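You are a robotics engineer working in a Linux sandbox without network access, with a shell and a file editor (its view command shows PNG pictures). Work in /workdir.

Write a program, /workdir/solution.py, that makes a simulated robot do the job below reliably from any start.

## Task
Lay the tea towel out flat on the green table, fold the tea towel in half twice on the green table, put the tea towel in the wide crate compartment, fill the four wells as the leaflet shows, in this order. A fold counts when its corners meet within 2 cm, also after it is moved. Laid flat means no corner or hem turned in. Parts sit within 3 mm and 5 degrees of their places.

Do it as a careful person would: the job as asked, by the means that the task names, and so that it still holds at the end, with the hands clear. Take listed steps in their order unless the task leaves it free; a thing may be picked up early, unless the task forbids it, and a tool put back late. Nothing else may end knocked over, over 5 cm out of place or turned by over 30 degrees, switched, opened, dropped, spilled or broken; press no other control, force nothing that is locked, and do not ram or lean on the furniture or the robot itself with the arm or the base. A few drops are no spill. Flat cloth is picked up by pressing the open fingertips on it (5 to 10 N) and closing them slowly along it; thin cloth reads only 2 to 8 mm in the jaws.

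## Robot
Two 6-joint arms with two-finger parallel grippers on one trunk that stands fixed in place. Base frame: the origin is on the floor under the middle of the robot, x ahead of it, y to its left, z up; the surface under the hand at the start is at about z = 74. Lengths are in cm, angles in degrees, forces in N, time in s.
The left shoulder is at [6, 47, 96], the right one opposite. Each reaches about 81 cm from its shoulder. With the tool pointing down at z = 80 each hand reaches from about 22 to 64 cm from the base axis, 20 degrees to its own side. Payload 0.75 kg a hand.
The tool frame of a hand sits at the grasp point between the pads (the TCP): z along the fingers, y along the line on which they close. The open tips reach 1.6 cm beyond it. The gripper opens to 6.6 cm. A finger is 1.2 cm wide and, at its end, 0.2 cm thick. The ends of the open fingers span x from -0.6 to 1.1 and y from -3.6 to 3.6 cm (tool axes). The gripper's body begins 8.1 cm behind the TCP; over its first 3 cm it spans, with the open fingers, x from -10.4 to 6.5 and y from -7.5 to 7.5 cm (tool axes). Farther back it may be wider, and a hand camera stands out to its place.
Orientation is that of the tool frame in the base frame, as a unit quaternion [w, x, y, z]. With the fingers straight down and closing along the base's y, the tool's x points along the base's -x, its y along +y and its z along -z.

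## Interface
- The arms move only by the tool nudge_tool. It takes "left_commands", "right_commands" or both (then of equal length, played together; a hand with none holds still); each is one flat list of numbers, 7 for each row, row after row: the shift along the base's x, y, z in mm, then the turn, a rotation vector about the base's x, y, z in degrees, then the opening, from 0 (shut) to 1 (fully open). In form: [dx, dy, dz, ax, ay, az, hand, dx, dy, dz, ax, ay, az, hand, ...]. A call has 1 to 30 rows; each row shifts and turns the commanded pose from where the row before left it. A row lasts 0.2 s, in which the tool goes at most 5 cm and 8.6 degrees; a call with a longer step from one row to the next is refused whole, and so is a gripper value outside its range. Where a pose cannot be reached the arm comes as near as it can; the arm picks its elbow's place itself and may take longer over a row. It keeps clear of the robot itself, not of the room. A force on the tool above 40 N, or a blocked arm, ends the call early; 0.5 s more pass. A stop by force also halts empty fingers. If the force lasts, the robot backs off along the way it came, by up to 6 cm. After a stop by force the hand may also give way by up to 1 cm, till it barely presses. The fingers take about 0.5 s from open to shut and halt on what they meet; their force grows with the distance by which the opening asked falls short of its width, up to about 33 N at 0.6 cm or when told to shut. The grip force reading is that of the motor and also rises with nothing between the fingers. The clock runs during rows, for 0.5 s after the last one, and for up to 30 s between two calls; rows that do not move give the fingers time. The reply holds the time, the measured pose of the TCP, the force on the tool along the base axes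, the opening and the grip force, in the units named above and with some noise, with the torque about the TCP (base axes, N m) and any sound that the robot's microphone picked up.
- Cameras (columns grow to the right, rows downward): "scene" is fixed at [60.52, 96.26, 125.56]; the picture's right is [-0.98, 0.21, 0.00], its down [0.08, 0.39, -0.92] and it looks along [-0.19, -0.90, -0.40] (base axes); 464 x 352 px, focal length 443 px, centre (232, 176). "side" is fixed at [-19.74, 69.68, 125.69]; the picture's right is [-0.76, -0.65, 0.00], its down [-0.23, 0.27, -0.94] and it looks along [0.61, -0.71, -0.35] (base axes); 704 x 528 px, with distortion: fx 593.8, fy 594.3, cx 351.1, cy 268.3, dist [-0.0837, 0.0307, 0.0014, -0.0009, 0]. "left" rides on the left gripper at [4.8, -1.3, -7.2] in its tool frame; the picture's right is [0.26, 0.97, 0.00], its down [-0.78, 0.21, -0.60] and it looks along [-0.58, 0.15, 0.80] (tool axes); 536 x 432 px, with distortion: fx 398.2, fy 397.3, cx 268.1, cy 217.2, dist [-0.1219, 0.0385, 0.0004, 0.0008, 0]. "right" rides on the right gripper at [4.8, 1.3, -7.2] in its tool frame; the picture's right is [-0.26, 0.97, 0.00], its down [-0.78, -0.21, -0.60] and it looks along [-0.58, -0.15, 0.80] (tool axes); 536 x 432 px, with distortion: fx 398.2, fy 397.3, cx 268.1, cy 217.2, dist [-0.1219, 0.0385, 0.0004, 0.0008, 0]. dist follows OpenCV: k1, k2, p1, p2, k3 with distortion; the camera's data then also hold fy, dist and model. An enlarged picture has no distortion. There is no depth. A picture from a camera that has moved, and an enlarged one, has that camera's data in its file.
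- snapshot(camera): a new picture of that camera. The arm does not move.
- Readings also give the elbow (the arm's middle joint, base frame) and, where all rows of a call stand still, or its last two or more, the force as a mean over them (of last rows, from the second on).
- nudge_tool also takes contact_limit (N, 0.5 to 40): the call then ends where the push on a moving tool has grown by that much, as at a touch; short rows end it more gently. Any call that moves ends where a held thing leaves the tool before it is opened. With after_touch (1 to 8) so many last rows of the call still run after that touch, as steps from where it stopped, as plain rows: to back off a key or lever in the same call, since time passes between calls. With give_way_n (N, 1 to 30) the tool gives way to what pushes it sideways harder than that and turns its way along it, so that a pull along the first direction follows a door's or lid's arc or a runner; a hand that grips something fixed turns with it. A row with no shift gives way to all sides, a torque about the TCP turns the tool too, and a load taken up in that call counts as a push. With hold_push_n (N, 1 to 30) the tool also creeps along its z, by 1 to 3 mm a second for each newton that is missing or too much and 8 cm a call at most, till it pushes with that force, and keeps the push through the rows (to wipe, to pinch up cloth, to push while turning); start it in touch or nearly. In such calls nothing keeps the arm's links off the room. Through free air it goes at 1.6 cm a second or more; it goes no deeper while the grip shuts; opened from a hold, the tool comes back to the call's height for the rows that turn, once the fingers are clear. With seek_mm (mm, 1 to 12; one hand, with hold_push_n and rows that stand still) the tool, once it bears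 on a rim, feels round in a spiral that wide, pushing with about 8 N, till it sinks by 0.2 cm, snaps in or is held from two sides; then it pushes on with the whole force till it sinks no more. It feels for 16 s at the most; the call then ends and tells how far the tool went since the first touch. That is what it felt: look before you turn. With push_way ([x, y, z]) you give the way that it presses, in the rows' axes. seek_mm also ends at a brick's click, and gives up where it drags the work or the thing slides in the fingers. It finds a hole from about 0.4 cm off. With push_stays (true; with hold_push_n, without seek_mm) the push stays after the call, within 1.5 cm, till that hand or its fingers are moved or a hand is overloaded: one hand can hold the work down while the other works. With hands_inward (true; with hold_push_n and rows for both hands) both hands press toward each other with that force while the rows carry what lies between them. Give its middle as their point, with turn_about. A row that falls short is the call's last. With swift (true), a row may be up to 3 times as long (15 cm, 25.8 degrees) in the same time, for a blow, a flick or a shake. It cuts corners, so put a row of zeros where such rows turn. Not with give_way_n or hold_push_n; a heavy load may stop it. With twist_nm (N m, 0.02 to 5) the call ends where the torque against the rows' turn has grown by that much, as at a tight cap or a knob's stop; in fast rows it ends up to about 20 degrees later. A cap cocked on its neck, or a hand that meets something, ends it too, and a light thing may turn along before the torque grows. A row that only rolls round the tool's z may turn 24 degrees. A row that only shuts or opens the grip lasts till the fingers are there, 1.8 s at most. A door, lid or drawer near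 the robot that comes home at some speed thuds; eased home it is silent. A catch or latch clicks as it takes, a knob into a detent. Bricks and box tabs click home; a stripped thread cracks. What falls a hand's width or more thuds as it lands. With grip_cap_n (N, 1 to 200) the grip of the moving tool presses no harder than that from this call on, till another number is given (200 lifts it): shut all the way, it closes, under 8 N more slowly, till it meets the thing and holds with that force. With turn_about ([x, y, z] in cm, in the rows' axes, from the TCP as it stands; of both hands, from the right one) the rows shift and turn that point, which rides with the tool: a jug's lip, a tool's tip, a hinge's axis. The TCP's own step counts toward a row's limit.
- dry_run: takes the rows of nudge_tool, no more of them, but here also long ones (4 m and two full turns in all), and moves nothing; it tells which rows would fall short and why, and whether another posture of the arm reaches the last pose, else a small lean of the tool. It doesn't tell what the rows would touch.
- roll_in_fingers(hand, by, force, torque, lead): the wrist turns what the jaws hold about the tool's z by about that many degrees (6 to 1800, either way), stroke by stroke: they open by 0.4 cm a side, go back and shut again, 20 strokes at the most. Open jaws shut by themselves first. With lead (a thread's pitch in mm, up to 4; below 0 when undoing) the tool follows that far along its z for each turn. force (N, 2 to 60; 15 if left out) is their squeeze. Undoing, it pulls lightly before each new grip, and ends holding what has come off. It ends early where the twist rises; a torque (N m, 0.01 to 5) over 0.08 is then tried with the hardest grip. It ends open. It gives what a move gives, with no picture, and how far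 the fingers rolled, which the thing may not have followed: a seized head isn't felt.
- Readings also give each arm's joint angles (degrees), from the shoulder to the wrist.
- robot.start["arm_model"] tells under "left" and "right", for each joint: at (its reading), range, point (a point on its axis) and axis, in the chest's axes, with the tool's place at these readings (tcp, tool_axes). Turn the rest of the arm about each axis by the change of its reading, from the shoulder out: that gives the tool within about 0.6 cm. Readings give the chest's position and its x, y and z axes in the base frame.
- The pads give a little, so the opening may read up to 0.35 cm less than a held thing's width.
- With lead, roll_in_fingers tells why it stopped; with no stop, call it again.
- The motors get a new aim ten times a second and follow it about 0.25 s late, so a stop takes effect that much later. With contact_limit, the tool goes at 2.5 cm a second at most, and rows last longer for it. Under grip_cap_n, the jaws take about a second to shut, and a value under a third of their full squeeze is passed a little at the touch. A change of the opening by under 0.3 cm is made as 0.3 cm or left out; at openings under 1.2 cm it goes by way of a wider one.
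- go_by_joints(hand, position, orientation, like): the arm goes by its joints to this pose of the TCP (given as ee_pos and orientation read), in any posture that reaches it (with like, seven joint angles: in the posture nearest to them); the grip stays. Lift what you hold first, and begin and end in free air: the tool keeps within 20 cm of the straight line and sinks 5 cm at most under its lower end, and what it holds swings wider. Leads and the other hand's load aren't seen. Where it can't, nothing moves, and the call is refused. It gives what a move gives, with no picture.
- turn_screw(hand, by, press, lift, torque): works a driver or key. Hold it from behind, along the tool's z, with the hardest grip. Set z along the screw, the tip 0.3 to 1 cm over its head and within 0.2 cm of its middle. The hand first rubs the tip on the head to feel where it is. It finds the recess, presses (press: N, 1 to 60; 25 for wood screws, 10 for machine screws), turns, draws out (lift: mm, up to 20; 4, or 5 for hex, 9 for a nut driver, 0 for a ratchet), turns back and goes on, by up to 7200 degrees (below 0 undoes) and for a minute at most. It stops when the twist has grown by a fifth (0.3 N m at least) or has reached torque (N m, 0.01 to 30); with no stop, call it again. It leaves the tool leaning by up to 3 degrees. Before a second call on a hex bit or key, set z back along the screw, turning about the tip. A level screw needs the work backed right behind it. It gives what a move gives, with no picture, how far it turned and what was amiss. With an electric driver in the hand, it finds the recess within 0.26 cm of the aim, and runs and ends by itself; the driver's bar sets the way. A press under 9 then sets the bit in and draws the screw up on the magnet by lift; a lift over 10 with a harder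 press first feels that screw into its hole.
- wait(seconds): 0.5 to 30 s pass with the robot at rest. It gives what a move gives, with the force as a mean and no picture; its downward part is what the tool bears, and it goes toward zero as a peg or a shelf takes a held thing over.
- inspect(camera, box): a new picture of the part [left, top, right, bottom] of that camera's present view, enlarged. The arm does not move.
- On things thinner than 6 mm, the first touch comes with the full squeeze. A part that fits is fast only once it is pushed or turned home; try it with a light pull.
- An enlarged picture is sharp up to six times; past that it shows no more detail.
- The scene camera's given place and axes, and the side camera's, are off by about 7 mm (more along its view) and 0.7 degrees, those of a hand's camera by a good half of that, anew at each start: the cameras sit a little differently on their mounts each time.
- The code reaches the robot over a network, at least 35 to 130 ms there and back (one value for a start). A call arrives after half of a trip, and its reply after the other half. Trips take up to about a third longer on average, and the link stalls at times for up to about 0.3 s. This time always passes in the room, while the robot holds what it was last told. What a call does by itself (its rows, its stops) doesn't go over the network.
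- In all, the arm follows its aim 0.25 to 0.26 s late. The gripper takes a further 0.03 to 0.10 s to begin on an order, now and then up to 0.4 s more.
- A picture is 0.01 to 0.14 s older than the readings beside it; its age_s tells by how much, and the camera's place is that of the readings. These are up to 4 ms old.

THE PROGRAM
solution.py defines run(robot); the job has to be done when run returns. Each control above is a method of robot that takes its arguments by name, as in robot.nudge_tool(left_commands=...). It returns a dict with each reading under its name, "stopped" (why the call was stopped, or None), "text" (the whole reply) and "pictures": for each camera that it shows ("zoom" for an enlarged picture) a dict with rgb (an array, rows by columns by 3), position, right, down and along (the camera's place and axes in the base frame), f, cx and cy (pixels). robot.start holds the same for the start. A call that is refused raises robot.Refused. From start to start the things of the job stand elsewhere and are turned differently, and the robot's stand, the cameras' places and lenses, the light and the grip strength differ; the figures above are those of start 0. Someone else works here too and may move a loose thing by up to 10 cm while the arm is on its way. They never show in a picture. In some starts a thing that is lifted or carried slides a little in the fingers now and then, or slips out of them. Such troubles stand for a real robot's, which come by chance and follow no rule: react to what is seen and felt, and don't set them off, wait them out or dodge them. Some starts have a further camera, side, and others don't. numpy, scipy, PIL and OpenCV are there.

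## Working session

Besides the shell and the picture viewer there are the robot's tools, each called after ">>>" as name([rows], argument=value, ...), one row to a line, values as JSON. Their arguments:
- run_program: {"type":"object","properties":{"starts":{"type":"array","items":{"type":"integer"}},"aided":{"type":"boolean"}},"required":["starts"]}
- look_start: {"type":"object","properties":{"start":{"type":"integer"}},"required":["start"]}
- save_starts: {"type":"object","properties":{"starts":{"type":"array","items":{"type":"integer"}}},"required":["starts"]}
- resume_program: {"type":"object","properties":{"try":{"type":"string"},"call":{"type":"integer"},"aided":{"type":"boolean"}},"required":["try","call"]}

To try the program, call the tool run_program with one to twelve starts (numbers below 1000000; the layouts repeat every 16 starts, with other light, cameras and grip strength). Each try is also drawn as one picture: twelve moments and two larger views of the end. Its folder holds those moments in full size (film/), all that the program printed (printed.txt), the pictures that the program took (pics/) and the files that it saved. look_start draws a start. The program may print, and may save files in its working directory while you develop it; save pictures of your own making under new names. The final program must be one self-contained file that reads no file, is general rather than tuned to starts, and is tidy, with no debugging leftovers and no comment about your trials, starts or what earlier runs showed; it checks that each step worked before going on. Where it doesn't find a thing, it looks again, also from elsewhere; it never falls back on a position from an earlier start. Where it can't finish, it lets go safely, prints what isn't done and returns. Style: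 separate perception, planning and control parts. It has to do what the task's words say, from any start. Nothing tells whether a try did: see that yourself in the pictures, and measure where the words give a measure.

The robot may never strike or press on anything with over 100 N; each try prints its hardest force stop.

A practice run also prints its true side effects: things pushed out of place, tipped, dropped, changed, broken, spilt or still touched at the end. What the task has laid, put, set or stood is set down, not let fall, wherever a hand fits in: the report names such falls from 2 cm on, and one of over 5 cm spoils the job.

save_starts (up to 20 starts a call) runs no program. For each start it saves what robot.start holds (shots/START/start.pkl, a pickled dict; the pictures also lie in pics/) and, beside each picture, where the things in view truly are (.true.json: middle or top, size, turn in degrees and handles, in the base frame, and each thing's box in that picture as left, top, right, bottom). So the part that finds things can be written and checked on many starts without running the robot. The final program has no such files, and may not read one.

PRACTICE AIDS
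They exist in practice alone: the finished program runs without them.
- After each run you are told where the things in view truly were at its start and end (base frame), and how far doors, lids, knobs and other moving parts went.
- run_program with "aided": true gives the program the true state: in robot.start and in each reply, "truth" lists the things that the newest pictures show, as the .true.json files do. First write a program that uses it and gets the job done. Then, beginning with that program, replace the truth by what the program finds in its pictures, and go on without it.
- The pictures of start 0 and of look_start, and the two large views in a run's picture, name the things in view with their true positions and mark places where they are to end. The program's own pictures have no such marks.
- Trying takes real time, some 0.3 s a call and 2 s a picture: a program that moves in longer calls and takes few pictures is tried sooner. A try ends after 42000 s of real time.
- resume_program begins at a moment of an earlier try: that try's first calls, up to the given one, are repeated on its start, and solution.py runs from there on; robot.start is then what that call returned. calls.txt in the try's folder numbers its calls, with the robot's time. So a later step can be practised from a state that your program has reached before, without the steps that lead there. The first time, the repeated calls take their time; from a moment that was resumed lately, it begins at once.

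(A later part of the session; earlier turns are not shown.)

```bash
cd /workdir; cat src/c_things.py src/d_towel.py
```

```text
# ======================================================================================
# Perception: table, crate, leaflet and items
# ======================================================================================

class TopView:
    """A grid on a level plane, and what the views show at each of its cells."""

    def __init__(self, views, low, high, cell, z=TABLE_Z + 0.1):
        self.low, self.cell = np.asarray(low, float), cell
        self.xy = np.dstack(np.meshgrid(*(np.arange(a, b, cell) for a, b in zip(low, high)), indexing="ij"))
        self.points = at_height(self.xy, z)
        self.pixels = {view: view.project(self.points) for view in views}

    def count(self, colour, others=()):
        """In how many of the views each cell has that colour."""
        return sum(np.round(view.share(colour, uv, others)) for view, uv in self.pixels.items())

    @cached_property
    def bare(self):
        return self.count("table") > 0

    def at(self, mask, xy):
        return ndimage.map_coordinates(mask.astype(np.uint8), ((xy - self.low) / self.cell).T, order=0, mode="nearest") > 0

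    def best(self, scores):
        return self.xy[np.unravel_index(scores.argmax(), scores.shape)]

    def outside(self, blocks, margin):
        return np.all([block.distance(self.points) > margin for block in blocks], axis=0)

    def patch(self, mask, weight=1.0):
        """The connected part of a mask that weighs most, without its whiskers."""
        radius = max(1, round(0.3 / self.cell))
        labels, count = ndimage.label(grown(shrunk(mask, radius), radius + 1) & mask)
        if count == 0:
            raise Failure("a thing is not in sight")
        return labels == 1 + np.argmax(ndimage.sum(mask * weight, labels, range(1, count + 1)))


def box_points(x, y, z):
    return np.array(list(itertools.product((-x / 2, x / 2), (-y / 2, y / 2), (-z / 2, z / 2))))


def ring_points(*rings):
    return np.array([[*along(angle) * radius, z] for radius, z in rings for angle in range(0, 360, 15)])


class Solid:
    """A thing of known shape, made of convex parts, that is placed by its outline against the table."""

    def __init__(self, *parts):
        self.parts, self.points = parts, np.vstack(parts)

    def resting(self, xy, yaw, tilt=np.eye(3)):
        return Pose(at_height(xy, TABLE_Z - (self.points @ tilt[2]).min()), rot(2, yaw) @ tilt)

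    def misses(self, pose, view, rim):
        """How many pixels the rim points lie outside the outline."""
        gaps = []
        for part in self.parts:
            local = (pose.p + part @ pose.R.T - view.camera.p) @ view.camera.R
            hull = cv2.convexHull((local[:, :2] / np.maximum(local[:, 2:], 1.0)).astype(np.float32))[:, 0].astype(float)
            normals = -across(unit(np.roll(hull, -1, 0) - hull))
            gaps.append((rim @ normals.T - (hull * normals).sum(1)).max(1))
        return np.min(gaps, axis=0) * view.focal[0] - 0.8

    def fit(self, views, pose, play=2.0):
        """Shift a pose by up to about play, and turn it about the vertical, to fit the views."""
        def moved(x):
            return Pose(pose.p + [x[0], x[1], 0], rot(2, x[2] * 10) @ pose.R)

        def residuals(x):
            return np.concatenate([self.misses(moved(x), view, rim) for view, rim in rims.items()]), 0.3

        x = np.zeros(3)
        for reach in (play, play / 2, play / 4, 0.25, 0.15):
            bands = {view: max(3.0, reach * view.focal[0] / norm(pose.p - view.camera.p)) for view in views}
            rims = {view: view.rim[abs(self.misses(moved(x), view, view.rim)) < band][::2] for view, band in bands.items()}
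            for _ in range(2):
                x = robust_step(residuals, x, np.mean(list(bands.values())) / 3, np.array([play, play, 4.0]))[0]
        return moved(x)

    def silhouette(self, pose, view):
        mask = np.zeros(view.rgb.shape[:2], np.uint8)
        for part in self.parts:
            uv = view.project(pose.p + part @ pose.R.T)
            cv2.fillConvexPoly(mask, cv2.convexHull(np.round(uv).astype(np.int32)), 1)
        return mask > 0

    def agreement(self, views, pose):
        """The share of the visible outline that has table outside it, less that with table inside."""
        outer, inner = [], []
        for view in views:
            mask, table = self.silhouette(pose, view), view.mask("table")
            play = max(2, round(0.2 * view.focal[0] / norm(pose.p - view.camera.p)))
            outer.append(table[grown(mask, play + 2) & ~grown(mask, play) & ~view.fingers])
            inner.append(table[shrunk(mask, play) & ~shrunk(mask, play + 2) & ~view.fingers])
        outer, inner = np.concatenate(outer), np.concatenate(inner)
        return outer.sum() / (len(outer) + 20) - 2 * inner.sum() / (len(inner) + 1)


class Item(Solid):
    """A thing for a well: its colour, its well in the crate's axes, and where below its top it is held."""

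    def __init__(self, name, colour, well, hold, *parts):
        super().__init__(*parts)
        self.name, self.colour, self.well, self.hold = name, colour, np.array(well), hold
        self.size = np.ptp(self.points, axis=0)
        self.round = len(self.points) > 8

    def coloured(self, views, pose):
        """How many pixels within the outline have the item's colour, per view."""
        return np.array([view.mask(self.colour)[self.silhouette(pose, view)].sum() for view in views])

    def contour(self, view, pose):
        """Points of the body that lie on its outline, and the outline's outward directions in the picture."""
        rows = []
        for part in self.parts:
            uv = view.project(pose.p + part @ pose.R.T)
            ring = cv2.convexHull(uv.astype(np.float32), returnPoints=False)[:, 0]
            for i, j in zip(ring, np.roll(ring, -1)):
                count = int(norm(uv[j] - uv[i]) / 5) + 1
                rows += [[*(part[i] + (part[j] - part[i]) * (k + 0.5) / count), *-across(unit(uv[j] - uv[i]))] for k in range(count)]
        return np.hsplit(np.array(rows), [3])

    def fit_held(self, view, pose, tool):
        """The pose in the fingers of the camera's own hand that puts the outline on the picture's edges."""
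        (points, normals), pivot = self.contour(view, pose), tip_of(tool)
        colours = np.dstack([view.tint[..., :2], np.log(view.tint[..., 2] + 0.05) / 2]).astype(np.float32)

        def moved(x):
            turn = turn_matrix(tool.R[:, 1] * x[3])
            return Pose(pivot + turn @ (pose.p - pivot) + tool.R @ x[:3], turn @ pose.R)

        best, spread = np.zeros(4), np.array([0.6, 0.2, 0.7, 7.0])
        steps = np.array(list(itertools.product(*(np.linspace(-1, 1, count) for count in (7, 3, 5, 5)))))
        for share, gap in ((1, 4), (0.45, 2.5), (0.2, 1.5), (0.1, 1)):
            options = best + steps * spread * share
            uv = view.project(np.array([p + points @ R.T for p, R in map(moved, options)]))
            outer, inner = (cv2.remap(colours, (uv + normals * way).astype(np.float32), None, cv2.INTER_LINEAR,
                                      borderMode=cv2.BORDER_REPLICATE) for way in (gap, -gap))
            best = options[np.argmax(np.tanh(norm(outer - inner) / 0.3).mean(1) - 0.02 * norm(options / spread) ** 2)]
        return moved(best)

    def top_first(self, views, pose):
        """The pose, turned end for end if the gold lid is seen at its foot."""
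        if self.colour != "gold":
            return pose
        lid = Solid(self.points[self.points[:, 2] > 0], self.points[self.points[:, 2] > 0] * [1, 1, 0.5])
        poses = pose, Pose(pose.p, pose.R @ rot(0, 180))
        return max(poses, key=lambda p: sum(view.mask("gold")[lid.silhouette(p, view)].sum() for view in views))

    def guess(self, views, xy, tilt, yaws):
        """The resting pose near a place that covers most of the item's colour and least of the table."""
        shifts = at_height(list(itertools.product(np.arange(-4, 4.1, 0.4), repeat=2)), 0.0)
        points = np.vstack([self.points[::1 + 2 * self.round] * share for share in (0.85, 0.6, 0.3)])
        options = []
        for pose in (self.resting(xy, yaw, tilt) for yaw in yaws):
            placed = pose.p + points @ pose.R.T + shifts[:, None]
            scores = sum(view.share(self.colour, uv) - 3 * view.share("table", uv)
                         for view in views for uv in [view.project(placed)]).sum(1)
            scores = ndimage.uniform_filter(scores.reshape(21, 21), 2).ravel()
            options.append((scores.max(), Pose(pose.p + shifts[scores.argmax()], pose.R)))
        return [pose for _, pose in sorted(options, key=lambda option: -option[0])[:3]]

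    def identify(self, views, xy):
        """The best pose near a place, standing or else lying, and its agreement with the views."""
        half_turn = range(0, 180, 20)
        postures = [(np.eye(3), [0] if self.round else half_turn),
                    (rot(0, 90), range(0, 360, 20) if len(self.parts) > 1 else half_turn)]
        postures += [] if self.round else [(rot(1, 90), half_turn)]
        best = (-math.inf, None)
        for tilt, yaws in postures:
            for pose in self.guess(views, xy, tilt, yaws) if best[0] < 0.85 else []:
                pose = self.fit(views, pose, 1.0)
                best = max(best, (self.agreement(views, pose) - 0.05 * (tilt[2, 2] < 1), pose), key=lambda b: b[0])
        return best

    def find(self, views, others, near, radius):
        """The item's pose within a radius of a place, or None if no pose agrees enough with the views."""
        tops = [TopView(views, np.subtract(near[:2], radius), np.add(near[:2], radius), 0.5, TABLE_Z + z)
                for z in (0.8, 3.0, 5.2)]
        votes = sum(top.count(self.colour, others) * ~top.bare for top in tops)
        votes = ndimage.gaussian_filter(votes, 2) * (ndimage.uniform_filter(tops[0].bare.astype(float), 25) > 0.2)
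        for _ in range(4):
            xy = tops[0].best(votes)
            counts = self.coloured(views, self.resting(xy, 0))
            best = [views[i] for i in np.argsort(-counts)[:4] if counts[i] > 20]
            score, pose = self.identify(best, xy) if best and votes.max() > 0.1 else (0, None)
            if score > 0.45:
                return self.top_first(best, pose)
            votes[norm(tops[0].xy - xy) < 5] = 0
        return None


# In the order of the leaflet's steps.
ITEMS = [
    Item("candle tin", "gold", (9.6, -10.55), 1.9, ring_points((2.69, -2.8), (2.75, 2.8))),
    Item("wax melt bar", "lilac", (2.55, -10.55), 2.6, box_points(5.0, 1.8, 7.5)),
    Item("matchbox", "blue", (-3.5, -10.55), 1.8, box_points(3.6, 1.5, 5.6)),
    Item("oil bottle", "amber", (-9.75, -10.55), 3.9, ring_points((1.6, -3.8), (1.6, 1.0), (0.9, 1.9)),
         ring_points((1.0, 1.8), (1.0, 3.8))),
]
CRATE_SIZE = np.array([28.0, 28.8, 3.6])
CRATE_FLOOR_Z, WELL_DEPTH, CHAMFER = TABLE_Z + 0.5, 2.25, 0.15
COMPARTMENT, COMPARTMENT_SIZE = np.array([0.0, 3.5]), np.array([26.6, 20.4])
CRATE = Solid(box_points(*CRATE_SIZE))
LEAFLET_SIZE = np.array([19.3, 42.0, 27.6])
LEAFLET = Solid(np.array([(x, y, z) for x, z in ((-9.65, -13.8), (9.65, -13.8), (0.0, 13.8)) for y in (-21, 21)]))


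def find_left_edge(top):
    """The y at which the table ends on the left."""
    table = grown(shrunk(top.bare, 2), 2)
    rows = table[(top.xy[:, 0, 0] > 22) & (top.xy[:, 0, 0] < 60) & table.any(1)]
    if len(rows) == 0:
        raise Failure("the table's edge is not in sight")
    return float(np.percentile(top.xy[0, -1, 1] - rows[:, ::-1].argmax(1) * top.cell, 65))


def find_near_edge(top):
    """The x at which the table begins."""
    table = top.patch(top.bare)
    return float(np.percentile(top.xy[0, 0, 0] + table[:, table.any(0)].argmax(0) * top.cell, 30))


def find_crate(views, top):
    """The crate's pose; its wells lie along the side to the right."""
    wood = ndimage.uniform_filter(((top.count("wood") > 1) & ~top.bare).astype(float), CRATE_SIZE[:2] // top.cell)
    return refit_crate(views, CRATE.resting(top.best(wood), 0), 3.0)


def refit_crate(views, pose, play):
    views = [view for view in views if view.mask("wood").mean() > 0.08]
    if views:
        pose = CRATE.fit(views, pose, play)
        if CRATE.agreement(views, pose) > 0.3:
            return pose
    raise Failure("the crate is not in sight")


def well_rim(item):
    """Points on the inner rim of an item's well in the crate's axes, and their outward directions."""
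    half = item.size[1::-1] / 2 + 0.04
    if item.round:
        outward = np.array([along(angle) for angle in range(0, 360, 12)])
        points = outward * half
    else:
        outward = np.repeat([along(angle) for angle in range(0, 360, 90)], 8, axis=0)
        points = (outward + across(outward) * np.tile(np.linspace(-0.75, 0.75, 8), 4)[:, None]) * half
    return np.c_[at_height(points + item.well, CRATE_SIZE[2] / 2 - CHAMFER), at_height(outward, 0.0)]


def align_wells(view, crate, items):
    """Fit the crate to the rims of these items' empty wells; also gives the share of the rims that fits."""
    points, outward = np.hsplit(np.vstack([well_rim(item) for item in items]), 2)
    shade, pivot = np.log(view.smooth.sum(2) + 20), points.mean(0)

    def moved(x):
        R = rot(2, x[3]) @ crate.R
        return Pose(crate.p + x[:3] + (crate.R - R) @ pivot, R)

    def pixels(x, local):
        pose = moved(x)
        return view.project(pose.p + local @ pose.R.T).astype(np.float32)

    def residuals(x):
        return ((pixels(x, points) - found) * normals).sum(1), clear / 3

    x = np.zeros(4)
    for reach in (0.6, 0.3, 0.15):
        uv = pixels(x, points[:, None] + outward[:, None] * np.linspace(-reach, reach, 31)[:, None])
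        profile = cv2.remap(shade, uv, None, cv2.INTER_LINEAR)
        rise = profile[:, 4:] - profile[:, :-4]
        hidden = cv2.remap(view.fingers.astype(np.uint8), uv, None, cv2.INTER_NEAREST).any(1)
        clear = view.inside(uv).all(1) & ~hidden & (rise.max(1) > 0.1 * reach)
        found, normals = uv[np.arange(len(uv)), rise.argmax(1) + 2], unit(uv[:, -1] - uv[:, 0])
        for _ in range(3):
            x = robust_step(residuals, x, 6 * reach, np.array([0.6, 0.6, 0.3, 1.0]))[0]
    return moved(x), np.mean(clear & (abs(residuals(x)[0]) < 1.5))


def shows_seated(view, item, pose):
    """Whether the item's colour shows on what would stand out of its well, and hardly anywhere else."""
    points = pose.p + item.points @ pose.R.T
    above = at_height(points, np.maximum(points[:, 2], TABLE_Z + CRATE_SIZE[2]))
    outline = Solid(above).silhouette(Pose(np.zeros(3), np.eye(3)), view)
    colour = view.mask(item.colour)
    return colour[outline].mean() > 0.1 and colour[grown(outline, 40) & ~grown(outline, 10)].sum() < 0.3 * colour[outline].sum()


def towel_in_crate(views, crate):
    """The area of cloth within the crate's wide compartment, and that on its walls."""
    centre = (crate.p + crate.R @ at_height(COMPARTMENT, 0.0))[:2]
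    areas = []
    for z, inner, outer in ((CRATE_FLOOR_Z + 1.0, -99, 0.0), (TABLE_Z + CRATE_SIZE[2], 0.1, 0.7)):
        top = TopView(views, centre - 17, centre + 17, 0.2, z)
        beyond = (abs((top.xy - centre) @ crate.R[:2, :2]) - COMPARTMENT_SIZE / 2).max(-1)
        cloth = (top.count("cloth") > 0) & (top.count("wood") == 0) & ~top.bare
        areas.append((cloth & (beyond > inner) & (beyond < outer)).sum() * top.cell ** 2)
    return areas


def find_leaflet(views, top, crate):
    """The pose of the leaflet's stand, which is behind the crate."""
    x, y = top.xy[..., 0], top.xy[..., 1]
    paper = ~top.bare & (top.count("cloth") > 0) & (x > crate.p[0] + 14.5) & (x < crate.p[0] + 36) & (y < crate.p[1] + 40)
    cells = top.xy[top.patch(paper & (y > crate.p[1] - 27))]
    guess = np.percentile(cells[:, 0], 5) + LEAFLET_SIZE[0] / 2, np.percentile(cells[:, 1], 98) - LEAFLET_SIZE[1] / 2
    return LEAFLET.fit(views, LEAFLET.resting(guess, 0), 5.0)


# ======================================================================================
# Perception: the towel
# ======================================================================================

TOWEL_LENGTH, TOWEL_WIDTH = 45.2, 31.2
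# A corner's place and the directions of its two hems; where they are told apart, a is the long one.
Corner = namedtuple("Corner", "p a b")
# A hem's corners by the hand that takes them, its length, whether it is a long one, and the sign
# of x on the side where the cloth lies once the hem is turned across the robot.
Hem = namedtuple("Hem", "corners length long side")


def square_corner(p, a, inside):
    return Corner(p, a, across(a) * np.sign(across(a) @ inside))


def other_way(corner):
    return Corner(corner.p, corner.b, corner.a)


class Quad:
    """Four corners: near right, far right, far left and near left."""

    def __init__(self, corners):
        self.corners = np.array(corners)
        self.centre = self.corners.mean(0)
        self.ends = {"right": self.corners[:2].mean(0), "left": self.corners[2:].mean(0)}
        self.leftward = unit(self.ends["left"] - self.ends["right"])
        self.away = -across(self.leftward)
        sides = norm(np.roll(self.corners, -1, 0) - self.corners)
        self.widths, self.lengths = sides[::2], sides[1::2]

    def misfit(self, length, width):
        return max(abs(self.lengths - length).max(), abs(self.widths - width).max())


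class Towel:
    """The outline of the cloth on the table, counter-clockwise in even steps."""

    STEP = 0.25

    def __init__(self, views, low, high, blocks, leftward):
        self.leftward = leftward
        top = TopView(views, low, high, 0.15)
        red = top.count("red") > 0
        cloth = (top.count("cloth") > 0) & ~top.bare & top.outside(blocks, 0.3)
        cloth = ndimage.binary_fill_holes(shrunk(grown(top.patch(cloth, red), 3), 3))
        self.area, self.centre = cloth.sum() * top.cell ** 2, top.xy[cloth].mean(0)
        if (red & cloth).sum() * top.cell ** 2 < 6:
            raise Failure("the towel is not in sight")
        cells = max(cv2.findContours(cloth.astype(np.uint8), cv2.RETR_EXTERNAL, cv2.CHAIN_APPROX_NONE)[0], key=len)
        ring = ndimage.gaussian_filter1d(top.xy[cells[:, 0, 1], cells[:, 0, 0]], 1.5, axis=0, mode="wrap")
        way = np.r_[0, np.cumsum(norm(np.diff(ring, axis=0)))]
        self.points = np.array([np.interp(np.arange(0, way[-1], self.STEP), way, part) for part in ring.T]).T
        self.outward = -across(unit(self.ahead(0.75) - self.ahead(-0.75)))
        self.seen = top.at(top.bare, self.points + self.outward * 0.7)
        self.cut = (np.minimum(self.points - low, high - self.points) < 1.2).any(1)
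        self.striped = np.array([top.at(red, self.points - self.outward * depth) for depth in (0.8, 1.3, 1.8, 2.3)])

    def ahead(self, way):
        return np.roll(self.points, -round(way / self.STEP), axis=0)

    def unseen(self):
        """The middle of the longest stretch of the outline that no view shows, or None."""
        labels, count = ndimage.label(~self.seen & ~self.cut)
        longest = max((self.points[labels == k + 1] for k in range(count)), key=len, default=[])
        return longest.mean(0) if len(longest) * self.STEP > 3 else None

    def edge(self, p, way, inward, reach):
        """The straight edge that runs from near p along that way: a point on it, and its direction."""
        for band in (3.0, 1.0):
            local = (self.points - p) @ np.array([way, inward]).T
            on = self.seen & (local[:, 0] > 1) & (local[:, 0] < reach) & (abs(local[:, 1]) < band)
            on &= self.outward @ inward < -0.8
            if on.sum() * self.STEP > 2.5:
                fit = cv2.fitLine(self.points[on].astype(np.float32), cv2.DIST_L1, 0, 0.01, 0.01).ravel().astype(float)
                way = fit[:2] * np.sign(fit[:2] @ way)
                p, inward = fit[2:] + way * ((p - fit[2:]) @ way), square_corner(p, way, inward).b
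        return p, way

    def corner_near(self, guess, reach=11.0):
        """Where the edges meet that run roughly like a guessed corner's."""
        (p, a), (q, b) = self.edge(guess.p, guess.a, guess.b, reach), self.edge(guess.p, guess.b, guess.a, reach)
        if abs(a @ b) > 0.7:
            return guess
        return Corner(p + a * ((q - p) @ across(b)) / (a @ across(b)), a, b)

    def outermost(self, angle):
        """The corner that sticks out farthest along a heading."""
        p = self.points[self.seen][np.argmax(self.points[self.seen] @ along(angle))]
        corner = self.corner_near(Corner(p, along(angle + 135), along(angle - 135)))
        return corner if norm(corner.p - p) < 1.5 else corner._replace(p=p)

    @cached_property
    def quad(self):
        box = cv2.boxPoints(cv2.minAreaRect(self.points.astype(np.float32))).astype(float)
        box = np.array(sorted(box, key=lambda p: heading(p - box.mean(0))))
        box = max((np.roll(box, k, 0) for k in range(4)), key=lambda b: unit(b[3] - b[0]) @ self.leftward)
        return Quad([self.corner_near(Corner(p, unit(box[(i + 1) % 4] - p), unit(box[i - 1] - p))).p
                     for i, p in enumerate(box)])

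    def raggedness(self):
        """How far the outline strays from its four sides, or falls short of their corners."""
        ring = self.quad.corners.astype(np.float32)
        strays = max(abs(cv2.pointPolygonTest(ring, tuple(p), True)) for p in self.points[self.seen])
        return max(strays, norm(self.points[:, None] - ring).min(0).max())

    def measures(self, length, width, tolerance):
        """Whether the cloth lies as a rectangle of that size."""
        return self.quad.misfit(length, width) < tolerance and self.raggedness() < tolerance

    def corner_at(self, i, way):
        """The corner at a point of the outline, to be held by the hem that runs that way round."""
        a, b = (unit(self.ahead(side * 4.0)[i] - self.points[i]) for side in (way, -way))
        return Corner(self.points[i], *(along(heading(a + b) - 45 * side) for side in (way, -way)))

    def hems(self):
        """Stretches between two corners that look like a whole hem, each with its likeness.

        The stripes end on the short hems and run alongside the long ones.
        """
        before, after = unit(self.points - self.ahead(-2.5)), unit(self.ahead(2.5) - self.points)
        bend = np.degrees(np.arctan2((across(before) * after).sum(1), (before * after).sum(1))) * self.seen
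        tips = np.flatnonzero((bend == ndimage.maximum_filter1d(bend, 17, mode="wrap")) & (bend > 35))
        bordered = self.striped.any(0)
        for i, j in itertools.permutations(tips, 2):
            stretch = np.arange(i - 16, j + 16 + len(bend) * (j < i)) % len(bend)
            length, middle, beyond = (len(stretch) - 32) * self.STEP, stretch[28:-28], np.r_[stretch[:12], stretch[-12:]]
            if not 20 < length < 50:
                continue
            long = length > 37.5
            likeness = (min(bend[i], 90) + min(bend[j], 90) - max(0, abs(bend[middle]).max() - 30) / 2) / 45
            likeness -= abs(length - (TOWEL_LENGTH if long else TOWEL_WIDTH)) / 3
            if long:
                likeness += 8 * bordered[middle].mean() * (norm(self.points[i] - self.points[j]) / length) ** 2
            else:
                labels, count = ndimage.label(self.striped[0, middle])
                stripe_ends = sum(0.4 < (labels == k + 1).sum() * self.STEP < 2.4 for k in range(count))
                likeness += min(stripe_ends, 4) * 0.75 + 3 * bordered[beyond].mean()
            first, second = self.corner_at(i, 1), self.corner_at(j, -1)
            if long and first.p[1] > second.p[1]:
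                yield likeness, Hem({"left": first, "right": second}, length, long, 1)
            elif long:
                yield likeness, Hem({"left": second, "right": first}, length, long, -1)
            elif unit(second.p - first.p)[1] > 0.15:
                yield likeness, Hem({"left": other_way(second), "right": other_way(first)}, length, long, 1)
```

```bash
cd /workdir/dev; cat fv.py; cat log1.py devkit.py v26.py last.py ed.py build.sh
```

```text
from hm import *
def band(views,colour,p,out,ways,half=.6):
    grid=at_height(p+ways[:,None,None]*out+np.linspace(-half,half,7)[:,None]*across(out),TABLE_Z+.3)
    return sum(v.share(colour,v.project(grid)).mean(1) for v in views)
def stripe(views,p,out):
    ways=np.arange(-4.9,4.9,.05); z=band(views,'red',p,out,ways)@np.exp(2j*np.pi*ways/4.9); return np.angle(z)*4.9/2/np.pi
out=[]
for s in towels(lambda s:s['stage']=='fold_lengthwise' and .45<s['open']<.62):
    t=s['towel']; q=t.quad; C=s['C']
    if q.misfit(45.2,15.8)>3: continue
    top12=C[1,2]+C[2,2]>C[0,2]+C[3,2] if '150' not in s['run'] else False
    if '150' not in s['run'] : top12=True
    sg=-.7 if top12 else .7; row=[]; worst=0
    for h in ('right','left'):
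        inward=-SIDE[h]*q.leftward; p=q.ends[h]+inward*2.2; views=[v for v in s['views'] if v.arm.hand==h]
        mid=stripe(views,p,q.away)-sg; mid=7.8+wrap(mid-7.8,4.9)
        loc=(t.points-p)@np.array([q.away,inward]).T; sel=t.seen&(loc[:,1]>-1.2)&(loc[:,1]<2.5)
        near=np.median(loc[sel&(loc[:,0]<0),0]); far=np.percentile(loc[sel&(loc[:,0]>0),0],75)
        P=min([(1,0),(2,3)],key=lambda k:norm(C[k[0],:2]-p)); d=(C[P[0]]-C[P[1]])*(1 if top12 else -1)
        row+=['| true %4.1f %4.1f short %4.1f long %4.1f'%(d[:2]@q.away,d[:2]@q.leftward,mid-15.6-near,2*(far-mid))]; worst=max(worst,norm(d))
    out.append((worst,s['run'].replace('start',''),s['n'],*row,'dL %.1f'%(q.lengths[1]-45.4)))
for o in sorted(out): print('%.1f'%o[0],*o[1:])


# ---- logging for practice
job = run
def number(): return int(os.getcwd().split('start')[-1].split('_')[0])
TAP = None
NAMES = dict(zip(ITEMS, ('candle tin', 'wax melt bar', 'blue matchbox', 'small oil bottle')))
def say(*a): TAP.say(*a)
def fresh():
    TAP.snapshot(camera='scene'); return TAP.truth
def tw(tag, side=False):
    if side and 'side' in TAP.start['pictures']: TAP.snapshot(camera='side')
    T = fresh().get('tea towel')
    if T: say(tag, 'open', T['lies_open'], 'top', T['top_z'], T['own_corners'])
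def ti(item, tag, pose=None):
    T = TAP.truth.get(NAMES[item])
    if T: say(tag, item.name, T['centre'], 'yaw', T['yaw'], 'tilt', T['tilt'], '' if pose is None else 'est err %s dyaw %.0f up %.0f' % (pose.p - T['centre'], wrap(heading(pose.R[:, 0]) - T['yaw'], 180), pose.R[2, 2]))
def hook(cls, name, before=None, after=None):
    f = getattr(cls, name)
    def g(self, *a, **k):
        if before: before(self, *a)
        r = f(self, *a, **k)
        if after: after(self, r, *a)
        return r
    setattr(cls, name, g)
def fhook(name, after):
    f = globals()[name]
    def g(*a, **k):
        r = f(*a, **k); after(r, *a); return r
    globals()[name] = g
def fail(self, *a):
    Exception.__init__(self, *a); say('FAILURE', *a, [f.name for f in traceback.extract_stack()[-8:-1] if f.name != 'g'])
Failure.__init__ = fail
def rep(g, hands, tag):
    for h in hands:
        a, b = g.pose(h), g.target(h); say(tag, h[0], 'tip', tip_of(a), 'err', tip_of(a) - tip_of(b), 'op', g.opening(h), 'F', g.force(h))
def surveyed(s, r):
    pickle.dump({h: a.errors for h, a in s.rig.arms.items()}, open('cal.pkl', 'wb'))
    say('crate', s.crate.p, heading(s.crate.R[:, 0]), 'leaflet', s.leaflet.p, 'edges', s.layout.near_edge, s.layout.left_edge)
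    for it in ITEMS: ti(it, 'found', s.places[it]) if s.places[it] else say('NOT FOUND', it.name)
hook(Scene, 'survey', after=surveyed)
hook(Scene, 'find_item', after=lambda s, r, it, *a: (fresh(), ti(it, 'refound', s.places[it])))
def seen(s, t, *a):
    say('seen', t.quad.corners.round(1).tolist(), 'L', t.quad.lengths, 'W', t.quad.widths, 'rag %.1f area %.0f' % (t.raggedness(), t.area)); tw('is', True)
hook(Scene, 'see_towel', after=seen)
for cls, names in ((TowelWork, ('flatten', 'fold_lengthwise', 'fold_across', 'pack')), (ItemWork, ('clear_table', 'fill_well'))):
    for n in names: hook(cls, n, lambda s, *a, n=n: say('STAGE', n, *[getattr(x, 'name', 'again') for x in a]), lambda s, r, *a, n=n: say('DONE', n, *[getattr(x, 'name', 'again') for x in a]))
hook(TowelWork, 'choose_hem', after=lambda s, r, t: say('hem', [r[0].corners[h].p for h in HANDS], r[0].length, 'pull', r[1]))
hook(Rig, 'pinch', lambda g, P, *a: say('pinch', [(h[0], k.spot, round(k.yaw), k.pitch) for h, k in P.items()]), lambda g, r, P, *a: (rep(g, P, 'pinched'), [g.look(h) for h in P], tw('pinched')))
hook(Rig, 'let_go', lambda g, P, *a: (rep(g, P, 'held'), tw('held')))
hook(Rig, 'unpinch', lambda g, P, *a: (rep(g, P, 'held'), tw('held')), lambda g, r, P, *a: ([g.look(h) for h in P], tw('opened')))
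hook(Rig, 'iron', lambda g, P, *a: tw('unironed') if len(P) == 1 else 0, lambda g, r, P, *a: ([g.look(h) for h in P], tw('ironed')))
hook(Rig, 'press', after=lambda g, r, P, *a: (say('level', r), rep(g, P, 'pressed')))
hook(TowelWork, 'trail', after=lambda s, r, *a: tw('trailed', True))
hook(TowelWork, 'take_overhang', after=lambda s, r, *a: (say('depth', r), rep(s.rig, ['left'], 'drawn'), tw('drawn', True)))
hook(TowelWork, 'pack', after=lambda s, r: tw('packed', True))
fhook('towel_in_crate', lambda r, *a: (say('in crate', r), tw('crate', True)))
fhook('align_wells', lambda r, v, c, i: say('wells', r[0].p, heading(r[0].R[:, 0]), 'share %.2f' % r[1]))
fhook('shows_seated', lambda r, v, it, p: (fresh(), say('seated?', r), ti(it, 'final')))
hook(ItemWork, 'pick', after=lambda s, r, h, it, grip: (ti(it, 'picked', r), rep(s.rig, [h], 'grip')))
hook(ItemWork, 'insert', after=lambda s, r, h, *a: (rep(s.rig, [h], 'down'), s.rig.look(h)))
def toolfor(s, r, h, it, grip, goal):
    say('held shift', relative(r, moved_by(goal, grip.tool)).p, turn_vector(relative(r, moved_by(goal, grip.tool)).R).round(1))
hook(ItemWork, 'tool_for', after=toolfor)
hook(ItemWork, 'bring', after=lambda s, r, h, grip, poses, speed, **k: rep(s.rig, [h], 'sunk') if speed == 4 else 0)
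def settled(g, r, hands, tol=0, *a):
    if tol == 0.07:
        g.look('right'); rep(g, hands, 'over well'); it = g.item; fresh(); ti(it, 'hover')
hook(Rig, 'settle', after=settled)
hook(ItemWork, 'transfer', lambda s, h, it, *a: setattr(s.rig, 'item', it), lambda s, r, h, it, g, goal, *a: ti(it, 'put %s' % r, goal) if fresh() else 0)
def go_on(name):
    f = getattr(TowelWork, name)
    def g(self):
        if getattr(self, 'broken', False): return
        try: f(self)
        except Failure:
            self.broken = True; say('TOWEL GIVEN UP in', name); self.rig.set_down_cloth()
    setattr(TowelWork, name, g)
def main(robot):
    global TAP
    TAP = robot; variant(number()); job(robot)


# ---- development only
import pickle, time, os, sys, traceback
np.set_printoptions(precision=2, suppress=True, linewidth=200)
T0 = time.time(); np.set_printoptions(legacy='1.25')
class Tap:
    def __init__(s, robot):
        s.robot = robot; s.start = robot.start; s.Refused = robot.Refused; s.log = [('start', {}, robot.start)]
        s.truth = {t['name']: t for t in robot.start.get('truth', [])}; s.out = open('dev.txt', 'w'); s.t = robot.start.get('t', 0); s.n = 0
    def say(s, *a):
        print('[%d %.0fs %.0fr]' % (s.n, s.t, time.time() - T0), *a, file=s.out, flush=True)
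    def __getattr__(s, name):
        def call(**kw):
            r = getattr(s.robot, name)(**kw); s.n += 1
            s.log.append((name, kw, r)); s.t = r.get('t', s.t)
            for t in r.get('truth', []): s.truth[t['name']] = t
            odd = [(k + ': ' + str(r[k]))[:130] for k in r if not k.startswith(('left_', 'right_', 'chest', 'left joints', 'right joints', 'stops so', 'stopped in')) and k not in ('t', 'text', 'pictures', 'truth', 'taken', 'head pan, tilt') and r[k] is not None]
            if odd and name != 'inspect': s.say('NOTE', name, odd)
            return r
        return call
    def save(s):
        pickle.dump(s.log, open('log.pkl', 'wb'))
def report(g, tag=''):
    for h in HANDS:
        a, b = g.pose(h), g.target(h)
        g.robot.say(tag, h[0], a.p, 'err', a.p - b.p, turn_vector(a.R @ b.R.T).round(1), 'F', g.force(h), 'op', g.opening(h), g.reading[h + '_finger_force'])
def practice(robot):
    tap = Tap(robot)
    try:
        main(tap)
    except BaseException:
        print(traceback.format_exc()[-250:]); tap.say(traceback.format_exc())
    tap.save()
def mism():
    C = np.array(fresh()['tea towel']['own_corners']); return max(norm(C[0] - C[1]), norm(C[3] - C[2]))
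def variant(n):
    global HELPER_CREST, SCOOP_DEPTH, SCOOP_STEP
    HELPER_CREST = ((2.3, 3.4), (2.3, 5.5))[n % 2]; SCOOP_DEPTH = (5.6, 5.0)[n // 2 % 2]; SCOOP_STEP = (0.4, 0.7)[n // 4 % 2]
    say('variant helper', HELPER_CREST, 'scoop', SCOOP_DEPTH, SCOOP_STEP)
    f = TowelWork.choose_hem; state = dict(n=0, fold=False)
    def limited(s, t):
        state['n'] += 1
        if state['n'] > 7: raise KeyboardInterrupt
        return f(s, t)
    TowelWork.choose_hem = limited
    hook(Rig, 'carry', after=lambda g, r, P, st, *a: (rep(g, P, 'hung'), tw('hung', True)) if a == (12,) and len(st) > 5 else 0)
    hook(Rig, 'press', after=lambda g, r, P, *a: [g.look(h) for h in P] if state['fold'] else 0)
    fold = TowelWork.fold_lengthwise
    def cycles(s):
        global CREASE_WIDTH, CREASE_INSET
        for k in range(5):
            j = n + k; CREASE_WIDTH = (3.4, 4.2, 5.2)[j % 3]; CREASE_INSET = (1.4, 2.6)[j % 2]; far = (j // 2) % 2
            s.LAY = ((2, 15.5), (7, 13), (11, 10.3), (19, 2.6), (20.5, 1.2)) if not far else ((2, 15.5), (7, 13), (11, 10.3), (19, 2.6), (21, 1.4), (24, 1.2))
            say('CYCLE', k, 'width', CREASE_WIDTH, 'inset', CREASE_INSET, 'far', far); state['fold'] = True
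            try: fold(s)
            except Failure: s.rig.set_down_cloth()
            state['fold'] = False; m = mism(); say('MISMATCH', m)
            if k >= 2 and m < 1.3 or k >= 3 and m < 2 or k == 4: return
            try: s.unfold(s.scene.towel.quad)
            except Failure: s.rig.set_down_cloth(); s.flatten()
    TowelWork.fold_lengthwise = cycles
    hook(TowelWork, 'unfold', lambda s, q: say('UNFOLD'))
    ItemWork.fill_well = lambda *a: None
run = practice
run = practice
def sub(f,a,b,end=None):
    s=open('/workdir/src/'+f).read()
    assert s.count(a)==1,(f,a,s.count(a))
    i=s.index(a); j=s.index(end,i) if end else i+len(a)
    open('/workdir/src/'+f,'w').write(s[:i]+b+s[j:])
#!/bin/bash
# usage: build.sh [extra files]; concatenates the parts into solution.py
cd /workdir; cat src/[a-y]_*.py > dev/core.py; cat dev/core.py "$@" > solution.py; python3 -m py_compile solution.py
```

```bash
cd /workdir/dev; cat world.py; cat wall.sh wlog.py; ls
```

```text
"""drawn stand-in of the room for dry checks of the whole program"""
import sys,pickle,numpy as np,importlib.util,cv2,time,traceback
from tools import start,truth,Rot,sheet
spec=importlib.util.spec_from_file_location('sol','/workdir/solution.py'); sol=importlib.util.module_from_spec(spec); spec.loader.exec_module(sol)
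S=sol; Pose=S.Pose
N=('candle tin','wax melt bar','blue matchbox','small oil bottle')
COL=dict(table=(140,170,135),cloth=(220,220,220),red=(200,90,90),wood=(200,164,105),gold=(200,172,63),lilac=(177,160,210),blue=(55,100,165),amber=(105,55,25),floor=(82,82,82))
HEAPS=pickle.load(open('/workdir/dev/heaps.pkl','rb'))
def rect(L,W):
    m=np.zeros((600,600),np.uint8); x,y=np.meshgrid(*[np.arange(-30,30,.1)]*2,indexing='ij')
    m[(abs(x)<W/2)&(abs(y)<L/2)]=1; m[(m>0)&((abs(abs(x)-W/2+1.5)<.5)|(abs(abs(x)-W/2+3.5)<.5))]=2; return m
class World:
    Refused=RuntimeError
    def __init__(s,n,seed=0):
        s.rng=np.random.default_rng(seed+n); n%=16; s.n=n; T=truth(n); s.start=dict(start(n)); s.r=dict(s.start); s.g=S.Rig(s); s.aim=dict(s.g.aim); s.t=0; s.calls=0; s.pics=0
        s.c=np.array(T['green table']['top'][:2]); s.crate=S.CRATE.resting(s.c-[12.95,30],0)
        lf=T.get('leaflet'); s.leaf=S.LEAFLET.resting(lf['centre'][:2],lf['yaw']+90) if lf else S.LEAFLET.resting(s.crate.p[:2]+[30,2],0)
        s.items={it:it.resting(T[k]['centre'][:2],T[k]['yaw']) for it,k in zip(S.ITEMS,N)}
        like=n if n in HEAPS else min(HEAPS,key=lambda k:S.norm(HEAPS[k][0]-T['tea towel']['centre'][:2]))
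        s.cloth=[np.array(T['tea towel']['centre'][:2]),0.,HEAPS[like][1]]; s.held={}; s.ims=[]; s.least={}; s.where={}; s.mounts={}; s.stage='start'; s.slip=0
        for h in S.HANDS:
            v=S.View(s.start['pictures'][h],s.g.arms[h],s.g.read_joints(h),6.6); s.mounts[h]=v
            s.mounts[h].dirs=v.local_rays(np.dstack(np.meshgrid(np.arange(536),np.arange(432))).reshape(-1,2)).astype(np.float32)
    def near(s,k,v):
        if v<.5 and v<s.least.get((s.stage,k),9): s.where[k]=[f.name for f in traceback.extract_stack()[:-2] if f.name!='g'][-6:-1]+[S.tip_of(s.tool(h)).round(0).tolist() for h in S.HANDS]
        s.least[s.stage,k]=min(s.least.get((s.stage,k),9),v)
    def q(s,h): return np.array(s.r[h+'_joint angles'])[S.Arm.JOINTS]
    def tool(s,h): return s.g.arms[h].forward(s.q(h))
    def nudge_tool(s,**kw):
        r=s.r=dict(s.r,stopped=None,text='',pictures={}); r.pop('arm_model',0); s.calls+=1
        R={h:np.reshape(kw[h+'_commands'],(-1,7)) for h in S.HANDS if h+'_commands' in kw}; n=len(next(iter(R.values()))); assert 1<=n<=30 and all(len(x)==n for x in R.values())
        for i in range(n):
          if r['stopped']: break
          for h in R:
            row=R[h][i]; a=s.g.arms[h]
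            assert S.norm(row[:3])<=50 and S.norm(row[3:6])<=8.6 and 0<=row[6]<=1,row
            s.aim[h]=Pose(s.aim[h].p+row[:3]/10,S.turn_matrix(row[3:6])@s.aim[h].R); q=a.inverse(s.aim[h],-12)
            assert q is not None,(h,s.aim[h])
            if ((q<a.low-.5)|(q>a.high+.5)).any(): print('  limit',s.stage,h,q)
            F=a.sag(q)-a.rest_error(q,1); q=np.clip(s.q(h),q+a.sag(q)-F,q+a.sag(q)+F); r[h+'_joint angles']=list(np.insert(q,2,0))
            P=a.forward(q); w=row[6]*6.6; r[h+'_opening']=max(.7 if s.stage=='pack' else .2,w)
            if h in s.held:
                it,rel,wd=s.held[h]; s.items[it]=S.moved_by(P,rel); r[h+'_opening']=max(w,wd-.15)
                slip=s.slip and 75.5<s.items[it].p[2]-it.size[2]/2 and s.rng.random()<s.slip and s.calls-s.gripped<3
                if w>wd or slip:
                    p=s.items[it]; inwell=S.norm((S.seated_in(it,s.crate)[0].p-p.p)[:2])<.3 and not slip; z=74+it.size[2]/2+.5*inwell
                    up=p.R[2,2]; del s.held[h]
                    if abs(up)>.9: s.items[it]=Pose(S.at_height(p.p,z),S.rot(2,S.heading(p.R[:,0])))
                    else: s.items[it]=it.resting(p.p[:2],S.heading(p.R[:,2])+90,S.rot(0,90))
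                    if not slip and (abs(p.p[2]-s.items[it].p[2])>.5 or .1<abs(up)<.99 or up<-.9 and it.round): print('  released',it.name,'from %.1f up %.2f'%(p.p[2]-s.items[it].p[2],up))
                    if slip:
                        r[h+'_opening']=.01; r['stopped']='left the tool'; s.gripped=-9
                        if s.rng.random()<.8: s.items[it]=it.resting(p.p[:2]+s.rng.normal(0,2,2),s.rng.uniform(0,360),S.rot(0,90))
            elif w<.1 and 'grip_cap_n' in kw:
                for it,p in s.items.items():
                    loc=(p.p+it.points@p.R.T-P.p)@P.R
                    if loc[:,0].min()<.25<loc[:,0].max() and abs(loc[:,1]).max()<3.6 and loc[:,2].min()<1.4<loc[:,2].max()+1:
                        s.held[h]=(it,Pose(P.R.T@(p.p-P.p),P.R.T@p.R),np.ptp(loc[:,1])); r[h+'_opening']=np.ptp(loc[:,1])-.15; s.gripped=s.calls
          B={h:S.arm_balls(s.g.arms[h],s.q(h),r[h+'_opening']) for h in S.HANDS}; near=s.near
          near('hands',S.gap_between(*B.values()))
          for h in R:
            near('stand',S.gap_to_blocks(B[h],[S.STAND])); near('leaf',S.gap_to_blocks(B[h],[S.block_of(S.LEAFLET,s.leaf)]))
            near('body-table',(B[h][0][8:,2]-B[h][1][8:]).min()-74 if S.tip_of(s.tool(h))[1]<s.c[1]+57 else 9)
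            near('body-crate',S.gap_to_blocks((B[h][0][8:],B[h][1][8:]),[S.block_of(S.CRATE,s.crate)]))
            for it,p in s.items.items():
                if it.name not in s.stage and s.stage!='clear': near(it.name,S.gap_to_blocks(B[h],[S.block_of(it,p)]))
        s.t+=n*.2+.6; r['t']=s.t; return r
    def snapshot(s,camera):
        s.pics+=1; v=s.mounts[camera]; v.q=s.q(camera); v.cached=(None,None); cam=v.camera; d=v.dirs@cam.R.T.astype(np.float32)
        k=np.where(d[:,2]<-.01,(74.05-cam.p[2])/np.minimum(d[:,2],-.01),1e4); xy=cam.p[:2]+d[:,:2]*k[:,None]
        im=np.where((abs(xy-s.c)<[34,59]).all(1)[:,None],COL['table'],COL['floor']).astype(np.uint8)
        if s.cloth:
            ij=np.clip(np.round(((xy-s.cloth[0])@S.rot(2,s.cloth[1])[:2,:2]+30)/.1),0,599).astype(int); m=s.cloth[2][ij[:,0],ij[:,1]]
            cl=lambda im:(im.__setitem__(m==1,COL['cloth']),im.__setitem__(m==2,COL['red']))
            cl(im)
        im=im.reshape(432,536,3)
        def paint(pts,col):
            if ((pts-cam.p)@cam.R[:,2]).min()>1: cv2.fillConvexPoly(im,cv2.convexHull(np.round(v.project(pts)*16).astype(np.int32)),col,shift=4)
        dense=lambda P:np.vstack([a+(b-a)*t for a in P for b in P for t in (.25,.5)]+[P])
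        paint(dense(s.leaf.p+S.LEAFLET.points@s.leaf.R.T),COL['cloth']); paint(dense(s.crate.p+S.CRATE.points@s.crate.R.T),COL['wood'])
        for it in S.ITEMS: paint(s.crate.p+S.well_rim(it)[:,:3]@s.crate.R.T,(120,98,63))
        if s.cloth and s.stage in('pack','wells') and S.norm(s.cloth[0]-s.crate.p[:2])<9: cl(im.reshape(-1,3))
        for it,p in sorted(s.items.items(),key=lambda x:-S.norm(x[1].p-cam.p)):
            for part in it.parts:
                P=p.p+part@p.R.T
                if 74.3<p.p[2]-it.size[2]/2<77 and S.norm((p.p-s.crate.p)[:2])<16: P[:,2]=np.maximum(P[:,2],77.6)
                paint(P,COL[it.colour])
        im=np.clip(im+s.rng.normal(0,1.5,im.shape),0,255).astype(np.uint8); s.ims.append(im)
        return dict(pictures={camera:dict(s.start['pictures'][camera],rgb=im,position=cam.p,right=cam.R[:,0],down=cam.R[:,1],along=cam.R[:,2])})
W=None
def hook(cls,name,before=None,after=None):
    f=getattr(cls,name)
    def g(self,*a,**k):
        t=W.t
        if before: before(self,*a)
        r=f(self,*a,**k)
        if after: after(self,r,*a)
        return r
    setattr(cls,name,g)
S.calibrate_by_features=lambda arms,m:1.; S.Matches=lambda v:None
def stage(n): return lambda self,*a:(setattr(W,'stage',n if isinstance(n,str) else n(*a)),W.times.append((W.stage,round(W.t))))
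def lie(xy,a,L,Wd): W.cloth=[np.array(xy)+W.rng.normal(0,.5,2),a+W.rng.normal(0,2),rect(L,Wd)]
def skid(self,r,hand,poses,*a):
    p,q=S.tip_of(poses[0])[:2],S.tip_of(poses[-1])[:2]; d=S.wrap(S.heading(poses[-1].R[:,1])-S.heading(poses[0].R[:,1]))
    if a[0]==1.5:
        it=min(W.items,key=lambda k:S.norm(W.items[k].p[:2]-p)); W.items[it]=Pose(W.items[it].p+S.at_height(q-p,0.),W.items[it].R); print('  dragged',it.name); return
    W.cloth[0]=q+S.rot(2,d)[:2,:2]@(W.cloth[0]-p); W.cloth[1]+=d
hook(S.Rig,'skid',after=skid)
T_=S.TowelWork
hook(S.ItemWork,'clear_table',stage('clear')); hook(T_,'flatten',stage('flatten')); hook(T_,'fold_lengthwise',stage('fold1')); hook(T_,'fold_across',stage('fold2')); hook(T_,'pack',stage('pack')); hook(S.ItemWork,'fill_well',stage(lambda it:'well '+it.name))
hook(T_,'trail',after=lambda self,r,*a:lie(self.scene.layout.hanging+[0,13],0,26,29))
def let_go(self,r,pinches,*a):
    L=W.lay; tips=[S.tip_of(W.tool(h))[:2] for h in pinches]
    if W.stage=='fold1': lie(np.mean(tips,0)-[7.5,0],0,45.2,15.9)
    if W.stage=='pack': W.cloth=[(W.crate.p+W.crate.R@S.at_height(S.COMPARTMENT,0.))[:2],90,rect(22.6,15.9)]
hook(S.Rig,'unpinch',after=lambda self,r,*a:lie([42+W.lay.shift,W.lay.towel_y],0,45.2,31.2)); hook(S.Rig,'let_go',after=let_go); hook(S.Scene,'survey',after=lambda self,r,*a:setattr(W,'lay',self.layout))
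def overhang(self,r,strip,length,edge):
    tip=S.tip_of(W.tool('left')); W.end=strip.ends['right']+strip.leftward*(np.clip(8-strip.ends['right'][1],0,15)+2); W.cloth=[W.end+strip.leftward*15,S.heading(strip.leftward)-90,rect(30,15.9)]; W.way=strip.leftward
hook(T_,'take_overhang',after=overhang)
hook(T_,'see_packet',before=lambda self,hand,spot:lie(W.end+W.way*11.3,S.heading(W.way)-90,22.6,15.9) if hand=='left' else None)
def fail(self,*a): Exception.__init__(self,*a); 'lost or caught' in a[0] or print('  Failure t=%.0f'%W.t,*a,[f.name for f in traceback.extract_stack()[-7:-1] if f.name!='g'])
S.Failure.__init__=fail
if 'towel' in sys.argv:
    S.ItemWork.fill_well=lambda *a:None
    hook(T_,'take_long_hem',before=lambda self,hem,P:print('  pinch',[(h[0],k.spot.round(),round(k.yaw),k.pitch,round(k.goal)) for h,k in P.items()]))
    hook(T_,'pull_nearer',before=lambda self,t,p:print('  pull',p))
if 'trace' in sys.argv:
    hook(S.ItemWork,'transfer',before=lambda self,hand,it,grip,goal,*a:print('  t%.0f'%W.t,hand[0],it.name[:5],self.scene.places[it].p.round(),'up %.0f'%self.scene.places[it].R[2,2],'axis %.0f'%S.heading(self.scene.places[it].R[:,2]),'->',goal.p.round(),'up %.0f'%goal.R[2,2],'yaw %.0f'%S.heading(goal.R[:,0]),'w %.1f'%grip.width))
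if __name__=='__main__':
    np.set_printoptions(precision=2)
    for n in map(int,[a for a in sys.argv[1:] if a.isdigit()]):
        W=World(n); W.times=[]; W.slip=.15*('slip' in sys.argv); t0=time.process_time(); print('== start',n)
        try: S.run(W)
        except Exception: print(traceback.format_exc()[-900:])
        print('  t %.0f cpu %.0f calls %d pics %d'%(W.t,time.process_time()-t0,W.calls,W.pics),[t for _,t in W.times],{k:round(float(v),1) for k,v in W.least.items() if v<.8})
        print('  wells',[round(float(S.norm(p.p-S.seated_in(it,W.crate)[0].p)),2) for it,p in W.items.items()])
        for k,v in W.where.items(): print('  near',k,v)
        sheet(W.ims[20:68],8,'w.png',.4)
#!/bin/bash
export OMP_NUM_THREADS=1 OPENBLAS_NUM_THREADS=1; cd /workdir/dev
python3 world.py 0 1 2 3 4 5 6 7 "$@" > /tmp/a.txt 2>&1 &  python3 world.py 8 9 10 11 12 13 14 15 "$@" > /tmp/b.txt 2>&1; wait; cat /tmp/a.txt /tmp/b.txt | sed 's/Not done.*//' | cut -c1-260
import os,sys; from world import *
import world
os.makedirs('/tmp/start99',exist_ok=True); os.chdir('/tmp/start99')
W=world.W=World(3); W.times=[]; f=W.snapshot; W.snapshot=lambda camera: f(camera) if camera in S.HANDS else dict(pictures={},truth=list(truth(3).values()))
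S.Failure.__init__=S.fail; S.run(W); print(W.t); os.system('tail -5 dev.txt | cut -c1-200; wc -l dev.txt')
a1.py
a2.py
a3.py
a4.py
a5.py
an1.py
an2.py
build.sh
c0.py
c1.py
c2.py
c3.py
c4.py
c5.py
c6.py
c7.py
c8.py
cals.py
cals2.py
cc.py
ch1.py
ch2.py
ch3.py
chain.py
cl.py
cl2.py
cl3.py
cl4.py
cl5.py
cl6.py
cl7.py
cl8.py
core.py
crop.py
d2.pkl
devkit.py
e1.py
e10.py
e11.py
e12.py
e13.py
e14.py
e15.py
e16.py
e17.py
e2.py
e3.py
e4.py
e5.py
e6.py
e7.py
e8.py
e9.py
ed.py
f_plan_old.py
fake.py
fv.py
g2.py
g_rig_old.py
gaps.py
h1.py
h9.pkl
heaps.pkl
hm.py
i1.py
i2.py
i3.py
i4.py
i5.py
i6.py
i6b.py
i7.py
j1.py
j2.py
j3.py
k1.py
k2.py
k3.py
k4.py
k5.py
last.py
last.sh
lib0.py
log1.py
m1.py
m10.py
m2.py
m3.py
m4.py
m5.py
m6.py
m7.py
m8.py
m9.py
mkcal.py
mkheap.py
mkseen.py
model.py
n1.py
n2.py
n3.py
ov.py
p1.py
p2.py
p3.py
p4.py
p5.py
p6.py
p7.py
q1.py
r1.py
r2.py
r3.py
r4.py
r5.py
res.py
sh.py
show.py
slips.py
src020
src024
src025
src026
st.py
t0.py
t1.py
t10.py
t2.py
t3.py
t4.py
t5.py
t6.py
t7.py
t8.py
t9.py
tags.py
tools.py
v20.py
v24.py
v25.py
v26.py
wall.sh
wlog.py
world.py
x1.py
x2.py
```

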